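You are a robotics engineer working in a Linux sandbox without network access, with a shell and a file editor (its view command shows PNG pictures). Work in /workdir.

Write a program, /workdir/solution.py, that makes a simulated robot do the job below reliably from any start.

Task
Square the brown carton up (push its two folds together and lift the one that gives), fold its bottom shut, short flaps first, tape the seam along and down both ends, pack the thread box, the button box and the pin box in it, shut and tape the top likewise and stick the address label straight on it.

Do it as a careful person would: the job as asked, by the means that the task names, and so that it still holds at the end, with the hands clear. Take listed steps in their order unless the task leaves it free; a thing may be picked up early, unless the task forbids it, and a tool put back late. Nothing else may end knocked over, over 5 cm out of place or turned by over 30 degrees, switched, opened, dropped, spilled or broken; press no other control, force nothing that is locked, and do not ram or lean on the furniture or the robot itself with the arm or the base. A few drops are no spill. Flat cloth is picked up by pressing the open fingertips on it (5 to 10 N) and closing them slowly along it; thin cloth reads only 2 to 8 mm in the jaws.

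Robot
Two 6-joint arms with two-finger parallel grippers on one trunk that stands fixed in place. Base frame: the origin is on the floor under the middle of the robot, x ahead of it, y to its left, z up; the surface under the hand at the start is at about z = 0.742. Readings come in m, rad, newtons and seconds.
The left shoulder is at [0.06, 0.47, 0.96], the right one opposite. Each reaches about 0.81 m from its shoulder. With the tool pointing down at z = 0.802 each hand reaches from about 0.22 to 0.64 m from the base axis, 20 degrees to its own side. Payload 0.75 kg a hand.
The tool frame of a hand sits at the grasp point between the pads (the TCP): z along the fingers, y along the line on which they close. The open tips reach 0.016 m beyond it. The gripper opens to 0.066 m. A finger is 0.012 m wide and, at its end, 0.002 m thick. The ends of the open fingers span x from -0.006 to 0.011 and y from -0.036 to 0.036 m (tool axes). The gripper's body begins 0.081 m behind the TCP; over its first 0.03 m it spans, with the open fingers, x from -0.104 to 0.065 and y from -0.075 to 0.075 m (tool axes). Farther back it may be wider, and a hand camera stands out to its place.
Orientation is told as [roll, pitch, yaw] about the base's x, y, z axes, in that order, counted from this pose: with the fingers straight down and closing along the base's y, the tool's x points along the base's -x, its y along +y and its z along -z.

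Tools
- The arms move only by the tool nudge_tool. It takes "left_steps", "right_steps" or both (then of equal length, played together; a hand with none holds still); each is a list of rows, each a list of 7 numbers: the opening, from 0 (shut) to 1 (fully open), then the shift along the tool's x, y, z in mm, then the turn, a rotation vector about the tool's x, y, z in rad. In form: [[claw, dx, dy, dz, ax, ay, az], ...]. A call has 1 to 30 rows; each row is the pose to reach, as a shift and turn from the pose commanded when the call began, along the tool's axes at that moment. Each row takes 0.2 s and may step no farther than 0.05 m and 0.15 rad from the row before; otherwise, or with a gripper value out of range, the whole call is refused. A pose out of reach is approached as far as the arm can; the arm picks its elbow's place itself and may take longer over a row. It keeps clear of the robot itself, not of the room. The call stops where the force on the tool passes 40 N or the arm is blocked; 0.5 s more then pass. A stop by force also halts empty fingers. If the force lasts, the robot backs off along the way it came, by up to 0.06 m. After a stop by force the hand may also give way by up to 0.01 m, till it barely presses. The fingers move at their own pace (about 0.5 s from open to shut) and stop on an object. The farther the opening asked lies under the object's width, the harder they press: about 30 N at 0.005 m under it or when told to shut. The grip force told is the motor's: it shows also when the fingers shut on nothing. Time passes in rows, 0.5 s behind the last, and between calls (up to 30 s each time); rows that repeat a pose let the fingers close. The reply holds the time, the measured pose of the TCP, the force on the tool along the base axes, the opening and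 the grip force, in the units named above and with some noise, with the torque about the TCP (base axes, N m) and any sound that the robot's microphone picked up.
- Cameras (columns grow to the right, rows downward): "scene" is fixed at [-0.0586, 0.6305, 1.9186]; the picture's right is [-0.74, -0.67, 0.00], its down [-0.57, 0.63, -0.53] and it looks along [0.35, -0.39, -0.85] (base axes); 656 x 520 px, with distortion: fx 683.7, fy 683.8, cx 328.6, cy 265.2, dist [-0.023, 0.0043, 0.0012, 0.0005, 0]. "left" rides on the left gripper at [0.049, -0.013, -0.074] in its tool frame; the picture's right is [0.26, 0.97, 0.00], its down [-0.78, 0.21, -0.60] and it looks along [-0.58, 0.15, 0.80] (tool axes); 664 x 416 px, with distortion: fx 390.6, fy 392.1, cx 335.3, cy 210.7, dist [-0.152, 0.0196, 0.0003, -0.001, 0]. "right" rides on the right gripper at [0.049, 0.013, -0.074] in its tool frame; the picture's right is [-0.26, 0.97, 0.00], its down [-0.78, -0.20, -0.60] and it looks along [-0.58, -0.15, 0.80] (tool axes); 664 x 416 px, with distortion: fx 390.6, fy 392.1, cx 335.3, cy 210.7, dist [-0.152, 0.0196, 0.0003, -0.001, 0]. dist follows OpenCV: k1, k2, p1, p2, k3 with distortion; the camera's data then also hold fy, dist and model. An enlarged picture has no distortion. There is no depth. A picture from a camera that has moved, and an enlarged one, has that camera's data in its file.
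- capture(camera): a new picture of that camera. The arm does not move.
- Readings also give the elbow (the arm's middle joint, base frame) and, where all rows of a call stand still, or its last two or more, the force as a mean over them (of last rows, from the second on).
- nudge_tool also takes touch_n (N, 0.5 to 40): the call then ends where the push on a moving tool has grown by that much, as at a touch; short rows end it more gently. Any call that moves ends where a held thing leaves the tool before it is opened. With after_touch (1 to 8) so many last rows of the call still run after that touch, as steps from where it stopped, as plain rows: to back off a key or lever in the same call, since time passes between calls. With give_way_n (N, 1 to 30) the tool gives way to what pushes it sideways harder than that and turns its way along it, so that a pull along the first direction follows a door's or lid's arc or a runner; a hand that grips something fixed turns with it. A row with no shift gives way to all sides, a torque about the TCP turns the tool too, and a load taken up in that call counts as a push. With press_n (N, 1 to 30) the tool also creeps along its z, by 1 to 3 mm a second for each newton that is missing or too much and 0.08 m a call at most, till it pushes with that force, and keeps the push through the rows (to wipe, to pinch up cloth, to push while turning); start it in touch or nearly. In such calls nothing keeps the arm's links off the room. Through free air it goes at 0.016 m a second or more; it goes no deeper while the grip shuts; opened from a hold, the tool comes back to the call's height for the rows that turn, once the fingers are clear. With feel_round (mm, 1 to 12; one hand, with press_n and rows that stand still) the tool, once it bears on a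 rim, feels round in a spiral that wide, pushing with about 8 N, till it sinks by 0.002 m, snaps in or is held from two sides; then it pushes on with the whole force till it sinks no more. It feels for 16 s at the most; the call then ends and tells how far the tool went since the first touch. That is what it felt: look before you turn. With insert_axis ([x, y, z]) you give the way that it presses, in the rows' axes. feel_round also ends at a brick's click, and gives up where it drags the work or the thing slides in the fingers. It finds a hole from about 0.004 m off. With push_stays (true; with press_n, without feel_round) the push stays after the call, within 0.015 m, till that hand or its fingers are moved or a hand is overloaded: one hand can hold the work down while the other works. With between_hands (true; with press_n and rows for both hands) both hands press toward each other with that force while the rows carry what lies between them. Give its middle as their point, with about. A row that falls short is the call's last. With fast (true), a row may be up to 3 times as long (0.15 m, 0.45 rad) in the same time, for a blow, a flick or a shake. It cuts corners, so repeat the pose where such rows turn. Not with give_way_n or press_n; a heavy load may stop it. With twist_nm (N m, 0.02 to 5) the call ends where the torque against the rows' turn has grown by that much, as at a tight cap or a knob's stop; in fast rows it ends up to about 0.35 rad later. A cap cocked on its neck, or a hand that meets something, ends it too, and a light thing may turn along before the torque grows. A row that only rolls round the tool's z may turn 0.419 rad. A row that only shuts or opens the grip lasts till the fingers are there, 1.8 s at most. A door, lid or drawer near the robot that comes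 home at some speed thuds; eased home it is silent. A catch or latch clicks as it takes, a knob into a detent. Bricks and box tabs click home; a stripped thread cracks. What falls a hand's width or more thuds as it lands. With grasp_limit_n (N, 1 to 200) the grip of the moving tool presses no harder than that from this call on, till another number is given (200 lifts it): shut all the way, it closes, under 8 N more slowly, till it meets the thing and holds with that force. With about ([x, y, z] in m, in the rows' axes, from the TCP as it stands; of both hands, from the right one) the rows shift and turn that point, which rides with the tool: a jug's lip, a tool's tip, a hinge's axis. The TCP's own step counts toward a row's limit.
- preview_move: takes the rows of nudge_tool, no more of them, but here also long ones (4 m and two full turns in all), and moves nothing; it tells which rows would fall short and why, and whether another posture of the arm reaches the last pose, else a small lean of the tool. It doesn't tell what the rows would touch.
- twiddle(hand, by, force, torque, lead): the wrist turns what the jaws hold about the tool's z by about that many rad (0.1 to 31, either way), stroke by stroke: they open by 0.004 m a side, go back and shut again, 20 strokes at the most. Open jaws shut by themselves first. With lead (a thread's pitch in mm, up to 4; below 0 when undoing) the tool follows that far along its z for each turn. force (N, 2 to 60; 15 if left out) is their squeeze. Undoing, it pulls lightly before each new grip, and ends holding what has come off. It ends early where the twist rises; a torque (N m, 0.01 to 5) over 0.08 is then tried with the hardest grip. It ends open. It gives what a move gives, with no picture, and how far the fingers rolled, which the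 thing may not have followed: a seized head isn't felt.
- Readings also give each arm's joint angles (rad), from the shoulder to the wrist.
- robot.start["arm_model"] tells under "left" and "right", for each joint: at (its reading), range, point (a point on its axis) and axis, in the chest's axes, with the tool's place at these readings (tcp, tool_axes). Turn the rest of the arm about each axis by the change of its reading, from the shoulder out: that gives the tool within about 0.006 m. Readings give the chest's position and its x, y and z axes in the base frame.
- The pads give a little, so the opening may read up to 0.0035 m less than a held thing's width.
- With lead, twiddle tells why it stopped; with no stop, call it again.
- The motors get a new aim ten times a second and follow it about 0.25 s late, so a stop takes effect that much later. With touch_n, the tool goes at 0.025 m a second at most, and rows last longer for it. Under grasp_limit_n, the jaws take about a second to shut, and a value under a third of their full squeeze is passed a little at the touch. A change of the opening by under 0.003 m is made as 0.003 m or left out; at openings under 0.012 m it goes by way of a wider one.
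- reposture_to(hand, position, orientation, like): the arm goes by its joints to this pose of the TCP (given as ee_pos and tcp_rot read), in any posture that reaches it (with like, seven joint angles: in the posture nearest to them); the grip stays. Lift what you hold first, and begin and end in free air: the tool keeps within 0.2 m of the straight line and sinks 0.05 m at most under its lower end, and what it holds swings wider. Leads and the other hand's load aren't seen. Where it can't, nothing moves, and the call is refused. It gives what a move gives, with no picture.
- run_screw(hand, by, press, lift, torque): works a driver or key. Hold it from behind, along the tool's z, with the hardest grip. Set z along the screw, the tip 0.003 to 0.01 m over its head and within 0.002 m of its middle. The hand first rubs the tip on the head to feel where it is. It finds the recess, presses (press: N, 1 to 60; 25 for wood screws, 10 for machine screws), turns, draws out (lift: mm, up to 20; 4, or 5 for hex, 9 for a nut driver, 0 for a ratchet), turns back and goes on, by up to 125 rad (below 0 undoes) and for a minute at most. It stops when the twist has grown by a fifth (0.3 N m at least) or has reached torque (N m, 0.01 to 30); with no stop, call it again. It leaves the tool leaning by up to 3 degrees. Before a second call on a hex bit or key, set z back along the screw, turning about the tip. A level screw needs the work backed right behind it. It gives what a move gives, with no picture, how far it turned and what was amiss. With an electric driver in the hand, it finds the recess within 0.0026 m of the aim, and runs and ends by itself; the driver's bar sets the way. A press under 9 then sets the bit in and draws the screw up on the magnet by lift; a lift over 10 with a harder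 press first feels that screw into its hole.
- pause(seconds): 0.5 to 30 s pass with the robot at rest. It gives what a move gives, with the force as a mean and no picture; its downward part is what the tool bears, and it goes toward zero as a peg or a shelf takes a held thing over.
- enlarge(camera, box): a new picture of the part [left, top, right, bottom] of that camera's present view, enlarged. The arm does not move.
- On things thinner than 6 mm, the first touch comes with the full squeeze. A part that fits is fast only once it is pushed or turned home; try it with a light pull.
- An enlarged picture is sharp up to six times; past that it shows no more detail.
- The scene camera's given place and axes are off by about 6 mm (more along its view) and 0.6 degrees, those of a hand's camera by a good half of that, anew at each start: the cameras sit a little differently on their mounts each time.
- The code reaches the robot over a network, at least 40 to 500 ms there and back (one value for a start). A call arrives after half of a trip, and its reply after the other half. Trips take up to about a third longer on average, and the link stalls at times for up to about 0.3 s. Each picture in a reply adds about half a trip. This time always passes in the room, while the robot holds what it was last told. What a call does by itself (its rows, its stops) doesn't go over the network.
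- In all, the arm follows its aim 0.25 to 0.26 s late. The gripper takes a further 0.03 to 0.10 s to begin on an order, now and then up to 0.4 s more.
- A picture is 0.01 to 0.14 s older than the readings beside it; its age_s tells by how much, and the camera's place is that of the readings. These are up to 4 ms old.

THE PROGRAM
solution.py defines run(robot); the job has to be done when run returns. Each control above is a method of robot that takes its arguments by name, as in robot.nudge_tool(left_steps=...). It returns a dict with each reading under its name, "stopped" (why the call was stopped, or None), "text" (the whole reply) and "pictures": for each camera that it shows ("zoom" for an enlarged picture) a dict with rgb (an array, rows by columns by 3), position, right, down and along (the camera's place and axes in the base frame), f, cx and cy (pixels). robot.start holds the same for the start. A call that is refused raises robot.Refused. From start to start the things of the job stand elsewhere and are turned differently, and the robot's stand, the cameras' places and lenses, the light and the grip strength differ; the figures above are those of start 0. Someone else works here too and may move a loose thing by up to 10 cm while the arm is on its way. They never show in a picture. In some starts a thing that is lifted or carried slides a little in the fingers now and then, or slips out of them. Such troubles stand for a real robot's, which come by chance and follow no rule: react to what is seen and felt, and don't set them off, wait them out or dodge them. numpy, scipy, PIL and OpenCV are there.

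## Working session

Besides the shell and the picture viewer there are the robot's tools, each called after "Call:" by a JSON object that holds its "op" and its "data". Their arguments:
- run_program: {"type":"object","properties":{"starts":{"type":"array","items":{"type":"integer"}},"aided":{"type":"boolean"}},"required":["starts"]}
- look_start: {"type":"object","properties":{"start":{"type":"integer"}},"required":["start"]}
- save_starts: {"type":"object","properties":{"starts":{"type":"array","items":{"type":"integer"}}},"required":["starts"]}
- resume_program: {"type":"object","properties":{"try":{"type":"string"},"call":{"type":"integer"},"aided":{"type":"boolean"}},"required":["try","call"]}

Start 0 reads:
time_s: 0.0
left_ee_pos: [0.3849, 0.4265, 1.0258]
left_tcp_rot: [0.002, 0.014, 0.0]
left_contact_force: [-0.9, 0.3, 0.7]
left_wrist_torque: [-0.05, 0.03, 0.02]
left_grip_width: 0.0661
left_finger_force: 0.2
left_joint angles: [0.133, -0.087, 0.0, 1.787, 0.0, 1.456, 0.133]
left_elbow: [0.093, 0.466, 1.2642]
right_ee_pos: [0.3518, -0.0169, 0.9913]
right_tcp_rot: [-0.016, 0.01, 0.005]
right_contact_force: [0.7, -0.2, 0.1]
right_wrist_torque: [-0.02, 0.05, -0.01]
right_grip_width: 0.0661
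right_finger_force: 0.0
right_joint angles: [0.998, 0.744, 0.0, 0.66, 0.0, 1.759, 0.991]
right_elbow: [0.194, -0.2622, 1.141]
chest position: [-0.0, -0.0, 0.96]
chest axes: [[1.0, 0.0004, 0.0], [-0.0004, 1.0, 0.0], [0.0, 0.0, 1.0]]
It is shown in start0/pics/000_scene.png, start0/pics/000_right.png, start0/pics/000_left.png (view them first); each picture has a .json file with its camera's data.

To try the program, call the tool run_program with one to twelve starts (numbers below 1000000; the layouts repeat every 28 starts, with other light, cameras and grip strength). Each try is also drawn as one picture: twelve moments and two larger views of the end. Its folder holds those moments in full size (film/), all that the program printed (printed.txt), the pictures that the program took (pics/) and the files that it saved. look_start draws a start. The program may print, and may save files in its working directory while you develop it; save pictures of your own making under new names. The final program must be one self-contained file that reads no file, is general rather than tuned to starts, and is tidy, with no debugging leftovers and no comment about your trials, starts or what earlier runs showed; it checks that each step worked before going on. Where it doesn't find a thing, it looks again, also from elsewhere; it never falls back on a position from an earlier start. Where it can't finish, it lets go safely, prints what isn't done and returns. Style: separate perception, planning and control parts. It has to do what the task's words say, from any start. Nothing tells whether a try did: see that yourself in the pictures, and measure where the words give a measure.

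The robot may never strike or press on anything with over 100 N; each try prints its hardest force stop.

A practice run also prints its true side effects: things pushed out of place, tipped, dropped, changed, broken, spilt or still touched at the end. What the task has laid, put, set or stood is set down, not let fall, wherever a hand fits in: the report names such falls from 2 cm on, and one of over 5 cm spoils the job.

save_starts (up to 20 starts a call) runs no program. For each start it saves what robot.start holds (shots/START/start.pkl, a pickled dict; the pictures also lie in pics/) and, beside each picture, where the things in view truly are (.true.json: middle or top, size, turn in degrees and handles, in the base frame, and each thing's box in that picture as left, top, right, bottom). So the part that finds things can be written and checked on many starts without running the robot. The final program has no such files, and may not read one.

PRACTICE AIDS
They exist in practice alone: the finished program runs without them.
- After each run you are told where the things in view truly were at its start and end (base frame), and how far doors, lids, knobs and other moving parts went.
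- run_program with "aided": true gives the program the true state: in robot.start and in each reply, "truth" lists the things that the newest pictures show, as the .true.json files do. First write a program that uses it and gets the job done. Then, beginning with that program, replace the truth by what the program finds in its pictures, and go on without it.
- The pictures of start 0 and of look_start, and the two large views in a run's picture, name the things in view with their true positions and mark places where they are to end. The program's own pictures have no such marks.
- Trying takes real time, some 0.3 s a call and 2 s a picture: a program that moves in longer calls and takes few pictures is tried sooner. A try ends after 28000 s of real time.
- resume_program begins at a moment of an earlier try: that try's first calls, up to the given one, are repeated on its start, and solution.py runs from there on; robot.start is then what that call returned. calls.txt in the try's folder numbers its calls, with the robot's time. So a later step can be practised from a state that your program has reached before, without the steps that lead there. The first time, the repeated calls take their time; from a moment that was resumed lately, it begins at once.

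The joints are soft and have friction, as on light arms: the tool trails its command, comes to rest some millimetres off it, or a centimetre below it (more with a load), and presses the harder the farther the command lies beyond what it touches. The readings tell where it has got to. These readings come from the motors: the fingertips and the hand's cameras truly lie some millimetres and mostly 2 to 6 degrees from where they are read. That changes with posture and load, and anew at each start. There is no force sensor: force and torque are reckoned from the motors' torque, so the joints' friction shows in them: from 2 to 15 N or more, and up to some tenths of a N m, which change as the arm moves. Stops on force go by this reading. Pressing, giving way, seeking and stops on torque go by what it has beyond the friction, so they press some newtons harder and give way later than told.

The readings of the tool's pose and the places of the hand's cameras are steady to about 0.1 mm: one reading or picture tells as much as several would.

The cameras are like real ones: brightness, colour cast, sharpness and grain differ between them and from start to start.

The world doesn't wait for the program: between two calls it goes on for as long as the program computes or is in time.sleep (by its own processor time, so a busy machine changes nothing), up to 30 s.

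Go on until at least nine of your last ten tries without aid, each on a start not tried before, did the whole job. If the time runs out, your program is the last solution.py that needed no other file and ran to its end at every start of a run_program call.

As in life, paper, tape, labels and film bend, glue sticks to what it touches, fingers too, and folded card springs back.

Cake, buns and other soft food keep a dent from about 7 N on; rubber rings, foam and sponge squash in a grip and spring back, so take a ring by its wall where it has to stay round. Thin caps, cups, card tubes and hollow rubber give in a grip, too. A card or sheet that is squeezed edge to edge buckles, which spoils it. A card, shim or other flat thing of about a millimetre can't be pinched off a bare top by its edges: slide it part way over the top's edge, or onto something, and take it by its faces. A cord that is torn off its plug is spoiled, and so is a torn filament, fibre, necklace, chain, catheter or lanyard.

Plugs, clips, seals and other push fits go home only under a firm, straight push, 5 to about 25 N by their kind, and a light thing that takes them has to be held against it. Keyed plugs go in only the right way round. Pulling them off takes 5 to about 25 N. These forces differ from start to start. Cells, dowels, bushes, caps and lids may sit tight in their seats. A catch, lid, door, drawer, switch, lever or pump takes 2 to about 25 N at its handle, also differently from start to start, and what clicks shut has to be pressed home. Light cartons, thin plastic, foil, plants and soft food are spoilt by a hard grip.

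```bash
cd /workdir && ls -laR . | head -50 && cat start0/pics/*.json && nproc && free -g && python3 -c "import numpy, scipy, cv2, PIL; print(numpy.__version__, scipy.__version__, cv2.__version__, PIL.__version__)"; python3 --version; pip list 2>/dev/null
```

```text
.:
total 16
drwxr-xr-x  4 agent agent 4096 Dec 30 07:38 .
drwxr-xr-x 22 root  root  4096 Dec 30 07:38 ..
drwxr-xr-x  2 agent agent 4096 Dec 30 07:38 pics
drwxr-xr-x  3 agent agent 4096 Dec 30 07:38 start0

./pics:
total 8
drwxr-xr-x 2 agent agent 4096 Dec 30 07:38 .
drwxr-xr-x 4 agent agent 4096 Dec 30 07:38 ..

./start0:
total 12
drwxr-xr-x 3 agent agent 4096 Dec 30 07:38 .
drwxr-xr-x 4 agent agent 4096 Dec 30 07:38 ..
drwxr-xr-x 2 agent agent 4096 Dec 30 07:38 pics

./start0/pics:
total 1256
drwxr-xr-x 2 agent agent   4096 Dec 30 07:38 .
drwxr-xr-x 3 agent agent   4096 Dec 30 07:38 ..
-rw-r--r-- 1 agent agent    273 Jan  1  1970 000_left.json
-rw-r--r-- 1 agent agent 356021 Jan  1  1970 000_left.png
-rw-r--r-- 1 agent agent    275 Jan  1  1970 000_right.json
-rw-r--r-- 1 agent agent 352015 Jan  1  1970 000_right.png
-rw-r--r-- 1 agent agent    274 Jan  1  1970 000_scene.json
-rw-r--r-- 1 agent agent 553930 Jan  1  1970 000_scene.png
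{"position": [0.3368, 0.4133, 1.1012], "right": [-0.2567, 0.9665, 0.0043], "down": [0.7831, 0.2054, 0.587], "along": [0.5664, 0.154, -0.8096], "f": 390.6, "cx": 335.3, "cy": 210.7, "fy": 392.1, "dist": [-0.152, 0.0196, 0.0003, -0.001, 0], "model": "radial", "age_s": 0.081}{"position": [0.304, -0.004, 1.0653], "right": [0.2495, 0.9682, -0.018], "down": [0.7826, -0.1906, 0.5927], "along": [0.5705, -0.1621, -0.8052], "f": 390.6, "cx": 335.3, "cy": 210.7, "fy": 392.1, "dist": [-0.152, 0.0196, 0.0003, -0.001, 0], "model": "radial", "age_s": 0.081}{"position": [-0.0586, 0.6305, 1.9186], "right": [-0.741, -0.6715, 0.0], "down": [-0.5699, 0.629, -0.5287], "along": [0.355, -0.3918, -0.8488], "f": 683.7, "cx": 328.6, "cy": 265.2, "fy": 683.8, "dist": [-0.023, 0.0043, 0.0012, 0.0005, 0], "model": "radial", "age_s": 0.082}2
               total        used        free      shared  buff/cache   available
Mem:               3           0           3           0           0           3
Swap:              0           0           0
2.3.5 1.16.1 4.12.0 12.3.0
Python 3.13.15
```

View /workdir/start0/pics/000_scene.png

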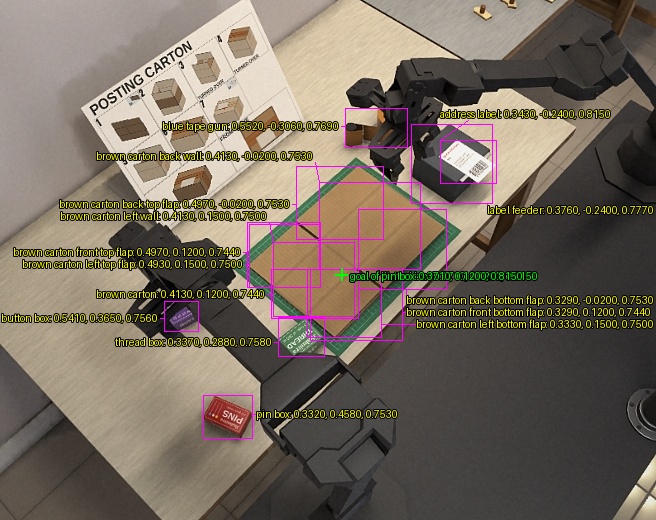

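View /workdir/start0/pics/000_right.png

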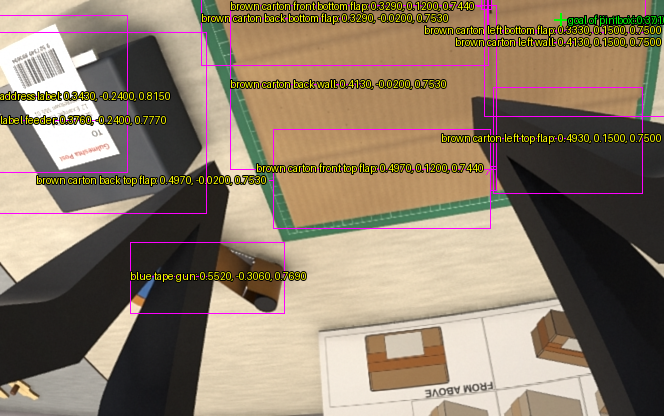

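View /workdir/start0/pics/000_left.png

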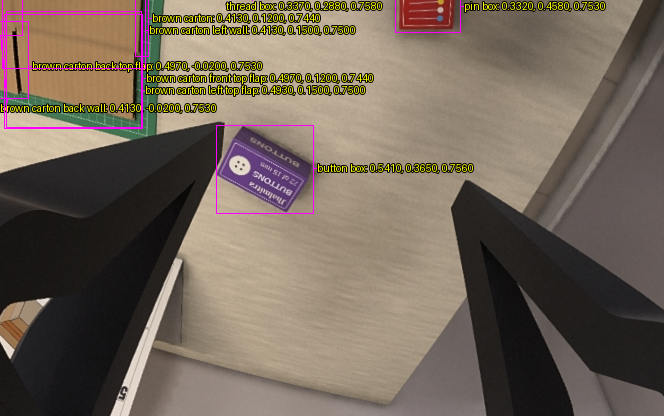

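Call:
{"op": "save_starts", "data": {"starts": [0,1,2,3,4,5,6,7,8,9,10,11,12,13]}}

```text
shots/0: start.pkl, pics/000_scene.true.json, pics/000_right.true.json, pics/000_left.true.json
shots/1: start.pkl, pics/000_scene.true.json, pics/000_right.true.json, pics/000_left.true.json
shots/2: start.pkl, pics/000_scene.true.json, pics/000_right.true.json, pics/000_left.true.json
shots/3: start.pkl, pics/000_scene.true.json, pics/000_right.true.json, pics/000_left.true.json
shots/4: start.pkl, pics/000_scene.true.json, pics/000_right.true.json, pics/000_left.true.json
shots/5: start.pkl, pics/000_scene.true.json, pics/000_right.true.json, pics/000_left.true.json
shots/6: start.pkl, pics/000_scene.true.json, pics/000_right.true.json, pics/000_left.true.json
shots/7: start.pkl, pics/000_scene.true.json, pics/000_right.true.json, pics/000_left.true.json
shots/8: start.pkl, pics/000_scene.true.json, pics/000_right.true.json, pics/000_left.true.json
shots/9: start.pkl, pics/000_scene.true.json, pics/000_right.true.json, pics/000_left.true.json
shots/10: start.pkl, pics/000_scene.true.json, pics/000_right.true.json, pics/000_left.true.json
shots/11: start.pkl, pics/000_scene.true.json, pics/000_right.true.json, pics/000_left.true.json
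shots/12: start.pkl, pics/000_scene.true.json, pics/000_right.true.json, pics/000_left.true.json
shots/13: start.pkl, pics/000_scene.true.json, pics/000_right.true.json, pics/000_left.true.json
```

```bash
cd /workdir && ls -R shots/0 && cat shots/0/pics/000_scene.true.json && python3 -c "
import pickle
d=pickle.load(open('shots/0/start.pkl','rb'))
for k,v in d.items():
    if k=='pictures':
        for c,p in v.items(): print(c,{a:(b.shape if hasattr(b,'shape') and b.ndim==3 else b) for a,b in p.items()})
    else: print(k,':',v)
"
```

```text
shots/0:
pics
start.pkl

shots/0/pics:
000_left.json
000_left.png
000_left.true.json
000_right.json
000_right.png
000_right.true.json
000_scene.json
000_scene.png
000_scene.true.json
{"time_s": 0.0, "things": [{"name": "brown carton", "centre": [0.413, 0.12, 0.744], "size": [0.2, 0.096, 0.004], "yaw": -90.0, "tilt": 0, "foot_top_z": [0.742, 0.745], "box": [271, 269, 358, 318]}, {"name": "thread box", "centre": [0.337, 0.288, 0.758], "size": [0.105, 0.052, 0.034], "yaw": 83.0, "tilt": 1, "foot_top_z": [0.74, 0.776], "box": [278, 317, 324, 356]}, {"name": "brown carton inside", "top": [0.371, 0.12, 0.815], "size": [0.188, 0.128], "yaw": -90.0}, {"name": "button box", "centre": [0.541, 0.365, 0.756], "size": [0.082, 0.048, 0.032], "yaw": -105.0, "tilt": 0, "foot_top_z": [0.74, 0.772], "box": [164, 301, 198, 331]}, {"name": "pin box", "centre": [0.332, 0.458, 0.753], "size": [0.072, 0.044, 0.026], "yaw": 19.0, "tilt": 0, "foot_top_z": [0.74, 0.766], "box": [203, 395, 252, 438]}, {"name": "address label", "centre": [0.343, -0.24, 0.815], "size": [0.062, 0.1, 0.0], "yaw": -90.0, "tilt": 0, "foot_top_z": [0.814, 0.816], "box": [440, 140, 496, 183]}, {"name": "brown carton back bottom flap", "centre": [0.329, -0.02, 0.753], "handles": [[0.302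, -0.052, 0.753]], "moves": "turns", "axis": [0.0, -1.0, 0.0], "pivot": [0.365, -0.02, 0.753], "now": 0.0, "shut_open": [90.0, 0.0], "box": [358, 209, 446, 289]}, {"name": "brown carton back wall", "centre": [0.413, -0.02, 0.753], "moves": "turns", "axis": [-1.0, 0.0, 0.0], "pivot": [0.413, -0.12, 0.751], "now": 178.0, "shut_open": [90.0, 0.0], "box": [319, 182, 420, 269]}, {"name": "brown carton back top flap", "centre": [0.497, -0.02, 0.753], "handles": [[0.524, -0.02, 0.753]], "moves": "turns", "axis": [0.0, 1.0, 0.0], "pivot": [0.461, -0.02, 0.753], "now": 0.0, "shut_open": [90.0, 0.0], "box": [296, 166, 383, 239]}, {"name": "brown carton front bottom flap", "centre": [0.329, 0.12, 0.744], "handles": [[0.302, 0.152, 0.744]], "moves": "turns", "axis": [0.0, 1.0, 0.0], "pivot": [0.365, 0.12, 0.744], "now": 0.0, "shut_open": [90.0, 0.0], "box": [310, 269, 402, 340]}, {"name": "brown carton left bottom flap", "centre": [0.333, 0.15, 0.75], "handles": [[0.306, 0.128, 0.751]], "moves": "turns", "axis": [0.0, -1.0, 0.03], "pivot": [0.369, 0.15, 0.75], "now": 0.0, "shut_open": [90.0, 0.0], "box": [307, 269, 381, 337]}, {"name": "brown carton left wall", "centre": [0.413, 0.15, 0.75], "moves": "turns", "axis": [-1.0, 0.0, 0.0], "pivot": [0.413, 0.08, 0.751], "now": 2.0, "shut_open": [90.0, 0.0], "box": [273, 242, 354, 316]}, {"name": "label feeder", "centre": [0.376, -0.24, 0.777], "size": [0.12, 0.118, 0.075], "yaw": -90.0, "tilt": 0, "foot_top_z": [0.74, 0.815], "box": [411, 124, 492, 203]}, {"name": "brown carton front top flap", "centre": [0.497, 0.12, 0.744], "handles": [[0.524, 0.12, 0.744]], "moves": "turns", "axis": [0.0, -1.0, 0.0], "pivot": [0.461, 0.12, 0.744], "now": 0.0, "shut_open": [90.0, 0.0], "box": [247, 222, 320, 287]}, {"name": "brown carton left top flap",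 "centre": [0.493, 0.15, 0.75], "handles": [[0.52, 0.15, 0.75]], "moves": "turns", "axis": [0.0, 1.0, -0.03], "pivot": [0.457, 0.15, 0.75], "now": 0.0, "shut_open": [90.0, 0.0], "box": [249, 224, 320, 287]}, {"name": "blue tape gun", "centre": [0.552, -0.306, 0.769], "size": [0.307, 0.125, 0.058], "yaw": 93.0, "tilt": 0, "foot_top_z": [0.74, 0.798], "handles": [[0.574, -0.399, 0.769]], "box": [345, 108, 407, 147]}]}stopped : None
text : time_s: 0.0
left_ee_pos: [0.3849, 0.4265, 1.0258]
left_tcp_rot: [0.002, 0.014, 0.0]
left_contact_force: [-0.9, 0.3, 0.7]
left_wrist_torque: [-0.05, 0.03, 0.02]
left_grip_width: 0.0661
left_finger_force: 0.2
left_joint angles: [0.133, -0.087, 0.0, 1.787, 0.0, 1.456, 0.133]
left_elbow: [0.093, 0.466, 1.2642]
right_ee_pos: [0.3518, -0.0169, 0.9913]
right_tcp_rot: [-0.016, 0.01, 0.005]
right_contact_force: [0.7, -0.2, 0.1]
right_wrist_torque: [-0.02, 0.05, -0.01]
right_grip_width: 0.0661
right_finger_force: 0.0
right_joint angles: [0.998, 0.744, 0.0, 0.66, 0.0, 1.759, 0.991]
right_elbow: [0.194, -0.2622, 1.141]
chest position: [-0.0, -0.0, 0.96]
chest axes: [[1.0, 0.0004, 0.0], [-0.0004, 1.0, 0.0], [0.0, 0.0, 1.0]]
time_s : 0.0
left_ee_pos : [0.3849, 0.4265, 1.0258]
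left_tcp_rot : [0.002, 0.014, 0.0]
left_contact_force : [-0.9, 0.3, 0.7]
left_wrist_torque : [-0.05, 0.03, 0.02]
left_grip_width : 0.0661
left_finger_force : 0.2
left_joint angles : [0.133, -0.087, 0.0, 1.787, 0.0, 1.456, 0.133]
left_elbow : [0.093, 0.466, 1.2642]
right_ee_pos : [0.3518, -0.0169, 0.9913]
right_tcp_rot : [-0.016, 0.01, 0.005]
right_contact_force : [0.7, -0.2, 0.1]
right_wrist_torque : [-0.02, 0.05, -0.01]
right_grip_width : 0.0661
right_finger_force : 0.0
right_joint angles : [0.998, 0.744, 0.0, 0.66, 0.0, 1.759, 0.991]
right_elbow : [0.194, -0.2622, 1.141]
chest position : [-0.0, -0.0, 0.96]
chest axes : [[1.0, 0.0004, 0.0], [-0.0004, 1.0, 0.0], [0.0, 0.0, 1.0]]
scene {'position': array([-0.0586,  0.6305,  1.9186]), 'right': array([-0.741 , -0.6715,  0.    ]), 'down': array([-0.5699,  0.629 , -0.5287]), 'along': array([ 0.355 , -0.3918, -0.8488]), 'f': 683.7, 'cx': 328.6, 'cy': 265.2, 'fy': 683.8, 'dist': array([-0.023 ,  0.0043,  0.0012,  0.0005,  0.    ]), 'model': 'radial', 'age_s': 0.082, 'rgb': (520, 656, 3)}
right {'position': array([ 0.304 , -0.004 ,  1.0653]), 'right': array([ 0.2495,  0.9682, -0.018 ]), 'down': array([ 0.7826, -0.1906,  0.5927]), 'along': array([ 0.5705, -0.1621, -0.8052]), 'f': 390.6, 'cx': 335.3, 'cy': 210.7, 'fy': 392.1, 'dist': array([-0.152 ,  0.0196,  0.0003, -0.001 ,  0.    ]), 'model': 'radial', 'age_s': 0.081, 'rgb': (416, 664, 3)}
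left {'position': array([0.3368, 0.4133, 1.1012]), 'right': array([-0.2567,  0.9665,  0.0043]), 'down': array([0.7831, 0.2054, 0.587 ]), 'along': array([ 0.5664,  0.154 , -0.8096]), 'f': 390.6, 'cx': 335.3, 'cy': 210.7, 'fy': 392.1, 'dist': array([-0.152 ,  0.0196,  0.0003, -0.001 ,  0.    ]), 'model': 'radial', 'age_s': 0.081, 'rgb': (416, 664, 3)}
arm_model : {'left': {'at': [0.13317, -0.08727, 0.0, 1.78687, 0.0007, 1.4563, 0.13195], 'range': [[-3.05433, 3.05433], [-1.81514, 1.22173], [0.0, 0.0], [0.03491, 3.10669], [-3.05433, 3.05433], [-1.8326, 2.19911], [-3.05433, 3.05433]], 'point': [[0.06, 0.47, -0.048], [0.06, 0.47, 0.0], [0.06, 0.47, 0.0], [0.0929, 0.4656, 0.304], [0.2895, 0.4393, 0.2783], [0.3878, 0.4261, 0.2655], [0.3863, 0.4262, 0.1607]], 'axis': [[0.0, 0.0, -1.0], [0.1327, 0.9912, 0.0], [0.0, 0.0, 0.0], [0.1327, 0.9912, 0.0], [-0.9829, 0.1316, 0.1286], [0.1326, 0.9912, -0.0007], [0.0144, -0.0012, 0.9999]], 'slides': [False, False, False, False, False, False, False], 'tcp': [0.385, 0.4263, 0.0657], 'tool_axes': [[-0.9999, 0.0003, 0.0136], [0.0004, 1.0, 0.0012], [-0.0136, 0.0012, -0.9999]]}, 'right': {'at': [0.99833, 0.74334, 0.0, 0.65886, 0.00035, 1.75894, 0.99222], 'range': [[-3.05433, 3.05433], [-1.81514, 1.22173], [0.0, 0.0], [0.03491, 3.10669], [-3.05433, 3.05433], [-1.8326, 2.19911], [-3.05433, 3.05433]], 'point': [[0.06, -0.47, -0.0481], [0.06, -0.47, 0.0], [0.06, -0.47, 0.0], [0.1937, -0.2625, 0.1806], [0.3005, -0.0968, 0.2141], [0.3539, -0.0139, 0.2309], [0.3528, -0.0156, 0.1262]], 'axis': [[0.0, 0.0, 1.0], [-0.8406, 0.5417, 0.0], [0.0, 0.0, 0.0], [-0.8406, 0.5417, 0.0], [0.534, 0.8286, 0.1678], [-0.8406, 0.5417, 0.0003], [-0.0108, -0.0163, -0.9998]], 'slides': [False, False, False, False, False, False, False], 'tcp': [0.3518, -0.0172, 0.0312], 'tool_axes':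 [[-0.9999, -0.0054, 0.0101], [-0.0055, 0.9999, -0.0162], [-0.01, -0.0163, -0.9998]]}}
```

Call:
{"op": "save_starts", "data": {"starts": [14,15,16,17,18,19,20,21,22,23,24,25,26,27]}}

```text
shots/14: start.pkl, pics/000_scene.true.json, pics/000_right.true.json, pics/000_left.true.json
shots/15: start.pkl, pics/000_scene.true.json, pics/000_right.true.json, pics/000_left.true.json
shots/16: start.pkl, pics/000_scene.true.json, pics/000_right.true.json, pics/000_left.true.json
shots/17: start.pkl, pics/000_scene.true.json, pics/000_right.true.json, pics/000_left.true.json
shots/18: start.pkl, pics/000_scene.true.json, pics/000_right.true.json, pics/000_left.true.json
shots/19: start.pkl, pics/000_scene.true.json, pics/000_right.true.json, pics/000_left.true.json
shots/20: start.pkl, pics/000_scene.true.json, pics/000_right.true.json, pics/000_left.true.json
shots/21: start.pkl, pics/000_scene.true.json, pics/000_right.true.json, pics/000_left.true.json
shots/22: start.pkl, pics/000_scene.true.json, pics/000_right.true.json, pics/000_left.true.json
shots/23: start.pkl, pics/000_scene.true.json, pics/000_right.true.json, pics/000_left.true.json
shots/24: start.pkl, pics/000_scene.true.json, pics/000_right.true.json, pics/000_left.true.json
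shots/25: start.pkl, pics/000_scene.true.json, pics/000_right.true.json, pics/000_left.true.json
shots/26: start.pkl, pics/000_scene.true.json, pics/000_right.true.json, pics/000_left.true.json
shots/27: start.pkl, pics/000_scene.true.json, pics/000_right.true.json, pics/000_left.true.json
```

```bash
cd /workdir && mkdir -p dev view && cat > dev/tab.py <<'E'
import json,glob,pickle
for s in range(28):
    T={}
    for c in ['scene','left','right']:
        for t in json.load(open(f'shots/{s}/pics/000_{c}.true.json'))['things']: T[t['name']]=t
    d=pickle.load(open(f'shots/{s}/start.pkl','rb'))
    print('---',s, 'cam',d['pictures']['scene']['position'], d['left_ee_pos'], d['right_ee_pos'])
    for n,t in T.items():
        if 'size' in t: print('  ',n,t.get('centre',t.get('top')),t['size'],t['yaw'],t.get('foot_top_z'),t.get('handles',''))
E
python3 dev/tab.py | head -150
python3 - <<'E'
from PIL import Image
for k in range(2):
    W=Image.new('RGB',(656*3,520*3))
    for i in range(9):
        W.paste(Image.open(f'/workdir/shots/{k*9+i}/pics/000_scene.png'),((i%3)*656,(i//3)*520))
    W.save(f'/workdir/view/m{k}.png')
E
```

```text
--- 0 cam [-0.0586  0.6305  1.9186] [0.3849, 0.4265, 1.0258] [0.3518, -0.0169, 0.9913]
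   brown carton [0.413, 0.12, 0.744] [0.2, 0.096, 0.004] -90.0 [0.742, 0.745] 
   thread box [0.337, 0.288, 0.758] [0.105, 0.052, 0.034] 83.0 [0.74, 0.776] 
   brown carton inside [0.371, 0.12, 0.815] [0.188, 0.128] -90.0 None 
   button box [0.541, 0.365, 0.756] [0.082, 0.048, 0.032] -105.0 [0.74, 0.772] 
   pin box [0.332, 0.458, 0.753] [0.072, 0.044, 0.026] 19.0 [0.74, 0.766] 
   address label [0.343, -0.24, 0.815] [0.062, 0.1, 0.0] -90.0 [0.814, 0.816] 
   label feeder [0.376, -0.24, 0.777] [0.12, 0.118, 0.075] -90.0 [0.74, 0.815] 
   blue tape gun [0.552, -0.306, 0.769] [0.307, 0.125, 0.058] 93.0 [0.74, 0.798] [[0.574, -0.399, 0.769]]
--- 1 cam [0.0508 0.8863 1.3593] [0.331, 0.4726, 1.0112] [0.2848, 0.0407, 0.9464]
   brown carton [0.384, 0.123, 0.744] [0.2, 0.096, 0.004] -104.0 [0.742, 0.745] 
   thread box [0.326, 0.539, 0.757] [0.105, 0.052, 0.034] 128.0 [0.74, 0.774] 
   brown carton inside [0.343, 0.133, 0.815] [0.188, 0.128] -104.0 None 
   button box [0.416, 0.38, 0.756] [0.082, 0.048, 0.032] -155.0 [0.74, 0.772] 
   pin box [0.549, 0.357, 0.753] [0.072, 0.044, 0.026] -104.0 [0.74, 0.766] 
   address label [0.345, -0.204, 0.815] [0.062, 0.1, 0.0] -103.0 [0.814, 0.816] 
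   label feeder [0.377, -0.211, 0.777] [0.12, 0.118, 0.075] -103.0 [0.74, 0.815] 
   blue tape gun [0.557, -0.272, 0.769] [0.307, 0.125, 0.058] 83.0 [0.74, 0.798] [[0.563, -0.367, 0.769]]
--- 2 cam [-0.0461  0.5864  1.8562] [0.3738, 0.2594, 1.0049] [0.3446, -0.0735, 1.0111]
   brown carton [0.421, 0.041, 0.744] [0.2, 0.096, 0.004] -80.0 [0.742, 0.745] 
   thread box [0.337, 0.316, 0.757] [0.105, 0.052, 0.034] -84.0 [0.74, 0.774] 
   brown carton inside [0.38, 0.034, 0.815] [0.188, 0.128] -80.0 None 
   button box [0.55, 0.295, 0.756] [0.082, 0.048, 0.032] 119.0 [0.74, 0.772] 
   pin box [0.445, 0.33, 0.753] [0.072, 0.044, 0.026] -145.0 [0.74, 0.766] 
   address label [0.318, -0.278, 0.815] [0.062, 0.1, 0.0] -110.0 [0.814, 0.816] 
   label feeder [0.349, -0.289, 0.777] [0.12, 0.118, 0.075] -110.0 [0.74, 0.815] 
   blue tape gun [0.59, -0.372, 0.769] [0.307, 0.125, 0.058] 73.0 [0.74, 0.798] [[0.579, -0.467, 0.769]]
--- 3 cam [-0.0766  0.7498  1.7927] [0.3274, 0.3539, 0.9942] [0.351, -0.0313, 1.0044]
   brown carton [0.391, 0.113, 0.744] [0.2, 0.096, 0.004] -76.0 [0.742, 0.745] 
   thread box [0.336, 0.301, 0.757] [0.105, 0.052, 0.034] 171.0 [0.74, 0.774] 
   brown carton inside [0.351, 0.102, 0.815] [0.188, 0.128] -76.0 None 
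   button box [0.583, 0.303, 0.756] [0.082, 0.048, 0.032] -103.0 [0.74, 0.772] 
   pin box [0.357, 0.404, 0.753] [0.072, 0.044, 0.026] 62.0 [0.74, 0.766] 
   address label [0.32, -0.25, 0.815] [0.062, 0.1, 0.0] -89.0 [0.814, 0.816] 
   label feeder [0.353, -0.249, 0.777] [0.12, 0.118, 0.075] -89.0 [0.74, 0.815] 
   blue tape gun [0.546, -0.357, 0.769] [0.307, 0.125, 0.058] 97.0 [0.74, 0.798] [[0.575, -0.447, 0.769]]
--- 4 cam [ 0.4793 -0.6216  1.4909] [0.428, 0.3259, 0.9799] [0.3498, -0.0438, 1.0253]
   brown carton [0.466, 0.036, 0.744] [0.2, 0.096, 0.004] -82.0 [0.742, 0.745] 
   thread box [0.488, 0.397, 0.757] [0.105, 0.052, 0.034] 72.0 [0.74, 0.774] 
   brown carton inside [0.424, 0.031, 0.815] [0.188, 0.128] -82.0 None 
   button box [0.475, 0.237, 0.756] [0.082, 0.048, 0.032] 97.0 [0.74, 0.772] 
   pin box [0.607, 0.308, 0.753] [0.072, 0.044, 0.026] 127.0 [0.74, 0.766] 
   address label [0.385, -0.329, 0.815] [0.062, 0.1, 0.0] -86.0 [0.814, 0.816] 
--- 5 cam [ 0.068  -0.4551  1.542 ] [0.3737, 0.3786, 1.013] [0.2888, -0.0044, 1.0602]
   brown carton [0.474, 0.097, 0.744] [0.2, 0.096, 0.004] -90.0 [0.742, 0.745] 
   thread box [0.363, 0.42, 0.757] [0.105, 0.052, 0.034] -123.0 [0.74, 0.774] 
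   brown carton inside [0.432, 0.097, 0.815] [0.188, 0.128] -90.0 None 
   button box [0.523, 0.374, 0.756] [0.082, 0.048, 0.032] -177.0 [0.74, 0.772] 
   pin box [0.364, 0.3, 0.753] [0.072, 0.044, 0.026] 126.0 [0.74, 0.766] 
   address label [0.35, -0.284, 0.815] [0.062, 0.1, 0.0] -70.0 [0.814, 0.816] 
   label feeder [0.382, -0.273, 0.777] [0.12, 0.118, 0.075] -70.0 [0.74, 0.815] 
--- 6 cam [ 0.1723 -0.7295  1.7368] [0.2575, 0.379, 0.977] [0.2875, 0.0008, 0.9474]
   brown carton [0.413, 0.17, 0.744] [0.2, 0.096, 0.004] -90.0 [0.742, 0.745] 
   thread box [0.368, 0.398, 0.757] [0.105, 0.052, 0.034] 104.0 [0.74, 0.774] 
   brown carton inside [0.371, 0.17, 0.815] [0.188, 0.128] -90.0 None 
   button box [0.541, 0.32, 0.757] [0.082, 0.048, 0.032] -49.0 [0.74, 0.774] 
   pin box [0.307, 0.529, 0.753] [0.072, 0.044, 0.026] -128.0 [0.74, 0.766] 
   address label [0.343, -0.19, 0.815] [0.062, 0.1, 0.0] -90.0 [0.814, 0.816] 
   label feeder [0.376, -0.19, 0.777] [0.12, 0.118, 0.075] -90.0 [0.74, 0.815] 
--- 7 cam [0.4264 0.6193 1.6116] [0.3344, 0.2508, 1.0726] [0.3527, -0.0051, 0.9779]
   brown carton [0.465, 0.108, 0.744] [0.2, 0.096, 0.004] -94.0 [0.742, 0.745] 
   thread box [0.414, 0.337, 0.757] [0.105, 0.052, 0.034] 65.0 [0.74, 0.774] 
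   brown carton inside [0.423, 0.111, 0.815] [0.188, 0.128] -94.0 None 
   button box [0.624, 0.407, 0.756] [0.082, 0.048, 0.032] 104.0 [0.74, 0.772] 
   pin box [0.518, 0.317, 0.753] [0.072, 0.044, 0.026] -51.0 [0.74, 0.766] 
   address label [0.455, -0.252, 0.815] [0.062, 0.1, 0.0] -69.0 [0.814, 0.816] 
   label feeder [0.486, -0.24, 0.777] [0.12, 0.118, 0.075] -69.0 [0.74, 0.815] 
--- 8 cam [0.3155 0.7729 1.3369] [0.3914, 0.3412, 1.0671] [0.282, -0.0571, 1.071]
   brown carton [0.499, 0.094, 0.744] [0.2, 0.096, 0.004] -96.0 [0.742, 0.745] 
   thread box [0.404, 0.344, 0.757] [0.105, 0.052, 0.034] 79.0 [0.74, 0.774] 
   brown carton inside [0.457, 0.098, 0.815] [0.188, 0.128] -96.0 None 
   button box [0.617, 0.381, 0.756] [0.082, 0.048, 0.032] 168.0 [0.74, 0.772] 
   pin box [0.558, 0.3, 0.753] [0.072, 0.044, 0.026] -179.0 [0.74, 0.766] 
   address label [0.406, -0.274, 0.815] [0.062, 0.1, 0.0] -83.0 [0.814, 0.816] 
   label feeder [0.439, -0.27, 0.777] [0.12, 0.118, 0.075] -83.0 [0.74, 0.815] 
--- 9 cam [ 0.2191 -0.5287  1.4502] [0.3926, 0.451, 1.0619] [0.2872, 0.0107, 0.9474]
   brown carton [0.413, 0.12, 0.744] [0.2, 0.096, 0.004] -90.0 [0.742, 0.745] 
   thread box [0.346, 0.338, 0.757] [0.105, 0.052, 0.034] -160.0 [0.74, 0.774] 
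   brown carton inside [0.371, 0.12, 0.815] [0.188, 0.128] -90.0 None 
   button box [0.539, 0.32, 0.756] [0.082, 0.048, 0.032] 105.0 [0.74, 0.772] 
   pin box [0.447, 0.436, 0.753] [0.072, 0.044, 0.026] -121.0 [0.74, 0.766] 
   address label [0.343, -0.24, 0.815] [0.062, 0.1, 0.0] -90.0 [0.814, 0.816] 
--- 10 cam [0.1381 0.8484 1.3716] [0.3357, 0.3653, 1.0476] [0.2886, -0.0118, 1.0619]
   brown carton [0.368, 0.141, 0.744] [0.2, 0.096, 0.004] -18.0 [0.742, 0.745] 
   thread box [0.389, 0.375, 0.757] [0.105, 0.052, 0.034] 1.0 [0.74, 0.774] 
   brown carton inside [0.355, 0.101, 0.815] [0.188, 0.128] -18.0 None 
   button box [0.543, 0.376, 0.756] [0.082, 0.048, 0.032] -103.0 [0.74, 0.772] 
   pin box [0.304, 0.492, 0.753] [0.072, 0.044, 0.026] -93.0 [0.74, 0.766] 
   address label [0.306, -0.234, 0.815] [0.062, 0.1, 0.0] -88.0 [0.814, 0.816] 
   label feeder [0.339, -0.233, 0.777] [0.12, 0.118, 0.075] -88.0 [0.74, 0.815] 
--- 11 cam [1.3000e-03 3.8570e-01 1.5926e+00] [0.3503, 0.3503, 1.061] [0.288, -0.007, 1.0353]
   brown carton [0.425, 0.1, 0.744] [0.2, 0.096, 0.004] -102.0 [0.742, 0.745] 
   thread box [0.327, 0.366, 0.757] [0.105, 0.052, 0.034] -145.0 [0.74, 0.774] 
   brown carton inside [0.384, 0.109, 0.815] [0.188, 0.128] -102.0 None 
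   button box [0.549, 0.343, 0.756] [0.082, 0.048, 0.032] -131.0 [0.74, 0.772] 
   pin box [0.442, 0.343, 0.753] [0.072, 0.044, 0.026] -115.0 [0.74, 0.766] 
   address label [0.317, -0.251, 0.815] [0.062, 0.1, 0.0] -114.0 [0.814, 0.816] 
   label feeder [0.347, -0.264, 0.777] [0.12, 0.118, 0.075] -114.0 [0.74, 0.815] 
--- 12 cam [-0.0401  0.4122  1.5912] [0.3598, 0.354, 1.0633] [0.3502, -0.0393, 0.9973]
   brown carton [0.302, 0.057, 0.744] [0.2, 0.096, 0.004] -84.0 [0.742, 0.745] 
   thread box [0.392, 0.268, 0.757] [0.105, 0.052, 0.034] -172.0 [0.74, 0.774] 
   brown carton inside [0.26, 0.053, 0.815] [0.188, 0.128] -84.0 None 
   button box [0.34, 0.375, 0.756] [0.082, 0.048, 0.032] 145.0 [0.74, 0.772] 
   pin box [0.509, 0.275, 0.753] [0.072, 0.044, 0.026] 97.0 [0.74, 0.766] 
   address label [0.311, -0.326, 0.815] [0.062, 0.1, 0.0] -87.0 [0.814, 0.816] 
   label feeder [0.344, -0.325, 0.777] [0.12, 0.118, 0.075] -87.0 [0.74, 0.815] 
   carton leaflet [0.735, 0.053, 0.873] [0.42, 0.193, 0.265] -78.0 [0.74, 1.005] 
--- 13 cam [ 0.3816 -0.5554  1.424 ] [0.3885, 0.3856, 1.0251] [0.2882, -0.0033, 0.9887]
   brown carton [0.397, 0.148, 0.744] [0.2, 0.096, 0.004] 2.0 [0.742, 0.745] 
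   thread box [0.38, 0.367, 0.757] [0.105, 0.052, 0.034] -45.0 [0.74, 0.774] 
   brown carton inside [0.398, 0.106, 0.815] [0.188, 0.128] 2.0 None 
   button box [0.61, 0.355, 0.756] [0.082, 0.048, 0.032] -111.0 [0.74, 0.772] 
   pin box [0.405, 0.516, 0.753] [0.072, 0.044, 0.026] 100.0 [0.74, 0.766] 
   address label [0.338, -0.191, 0.815] [0.062, 0.1, 0.0] -117.0 [0.814, 0.816] 
   label feeder [0.368, -0.206, 0.777] [0.12, 0.118, 0.075] -117.0 [0.74, 0.815] 
--- 14 cam [ 0.2193 -0.4374  1.4834] [0.338, 0.4626, 0.9775] [0.2876, 0.0147, 0.947]
   brown carton [0.431, 0.203, 0.744] [0.2, 0.096, 0.004] -111.0 [0.742, 0.745] 
   thread box [0.326, 0.436, 0.757] [0.105, 0.052, 0.034] 5.0 [0.74, 0.774] 
   brown carton inside [0.392, 0.218, 0.815] [0.188, 0.128] -111.0 None 
   button box [0.516, 0.496, 0.756] [0.082, 0.048, 0.032] 72.0 [0.74, 0.772] 
   pin box [0.424, 0.561, 0.753] [0.072, 0.044, 0.026] -161.0 [0.74, 0.766] 
   address label [0.307, -0.17, 0.815] [0.062, 0.1, 0.0] -89.0 [0.814, 0.816] 
   label feeder [0.34, -0.17, 0.777] [0.12, 0.118, 0.075] -89.0 [0.74, 0.815] 
--- 15 cam [0.4352 0.7721 1.5016] [0.3455, 0.235, 0.9983] [0.3475, -0.0561, 1.0295]
   brown carton [0.463, 0.07, 0.744] [0.2, 0.096, 0.004] -90.0 [0.742, 0.745] 
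   thread box [0.415, 0.301, 0.757] [0.105, 0.052, 0.034] -29.0 [0.74, 0.774] 
   brown carton inside [0.421, 0.07, 0.815] [0.188, 0.128] -90.0 None 
   button box [0.637, 0.262, 0.756] [0.082, 0.048, 0.032] -46.0 [0.74, 0.772] 
   pin box [0.379, 0.451, 0.753] [0.072, 0.044, 0.026] -121.0 [0.74, 0.766] 
   address label [0.354, -0.325, 0.815] [0.062, 0.1, 0.0] -98.0 [0.814, 0.816] 
   label feeder [0.386, -0.329, 0.777] [0.12, 0.118, 0.075] -98.0 [0.74, 0.815] 
--- 16 cam [-0.4038  0.7795  2.1874] [0.3191, 0.4496, 1.0264] [0.2845, 0.0433, 0.9472]
   brown carton [0.432, 0.172, 0.744] [0.2, 0.096, 0.004] -93.0 [0.742, 0.745] 
   thread box [0.305, 0.376, 0.757] [0.105, 0.052, 0.034] 69.0 [0.74, 0.774] 
   brown carton inside [0.39, 0.174, 0.815] [0.188, 0.128] -93.0 None 
   button box [0.297, 0.492, 0.756] [0.082, 0.048, 0.032] -89.0 [0.74, 0.772] 
   pin box [0.434, 0.391, 0.753] [0.072, 0.044, 0.026] -114.0 [0.74, 0.766] 
   address label [0.347, -0.192, 0.815] [0.062, 0.1, 0.0] -96.0 [0.814, 0.816] 
   label feeder [0.379, -0.195, 0.777] [0.12, 0.118, 0.075] -96.0 [0.74, 0.815] 
--- 17 cam [-0.088   0.8179  1.8491] [0.3719, 0.4004, 1.0464] [0.2845, 0.0441, 0.9468]
   brown carton [0.416, 0.215, 0.744] [0.2, 0.096, 0.004] -97.0 [0.742, 0.745] 
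   thread box [0.35, 0.425, 0.757] [0.105, 0.052, 0.034] 0.0 [0.74, 0.774] 
   brown carton inside [0.374, 0.22, 0.815] [0.188, 0.128] -97.0 None 
   button box [0.457, 0.4, 0.756] [0.082, 0.048, 0.032] -73.0 [0.74, 0.772] 
   pin box [0.425, 0.546, 0.753] [0.072, 0.044, 0.026] 112.0 [0.74, 0.766] 
   address label [0.323, -0.18, 0.815] [0.062, 0.1, 0.0] -106.0 [0.814, 0.816] 
   label feeder [0.355, -0.189, 0.777] [0.12, 0.118, 0.075] -106.0 [0.74, 0.815] 
   blue tape gun [0.613, -0.234, 0.769] [0.307, 0.125, 0.058] 107.0 [0.74, 0.798] [[0.656, -0.319, 0.769]]
--- 18 cam [0.0993 0.4619 1.6327] [0.4403, 0.3258, 0.9956] [0.2875, -0.0248, 1.0611]
   brown carton [0.424, 0.084, 0.744] [0.2, 0.096, 0.004] -54.0 [0.742, 0.745] Exception ignored on flushing sys.stdout:
BrokenPipeError: [Errno 32] Broken pipe
```

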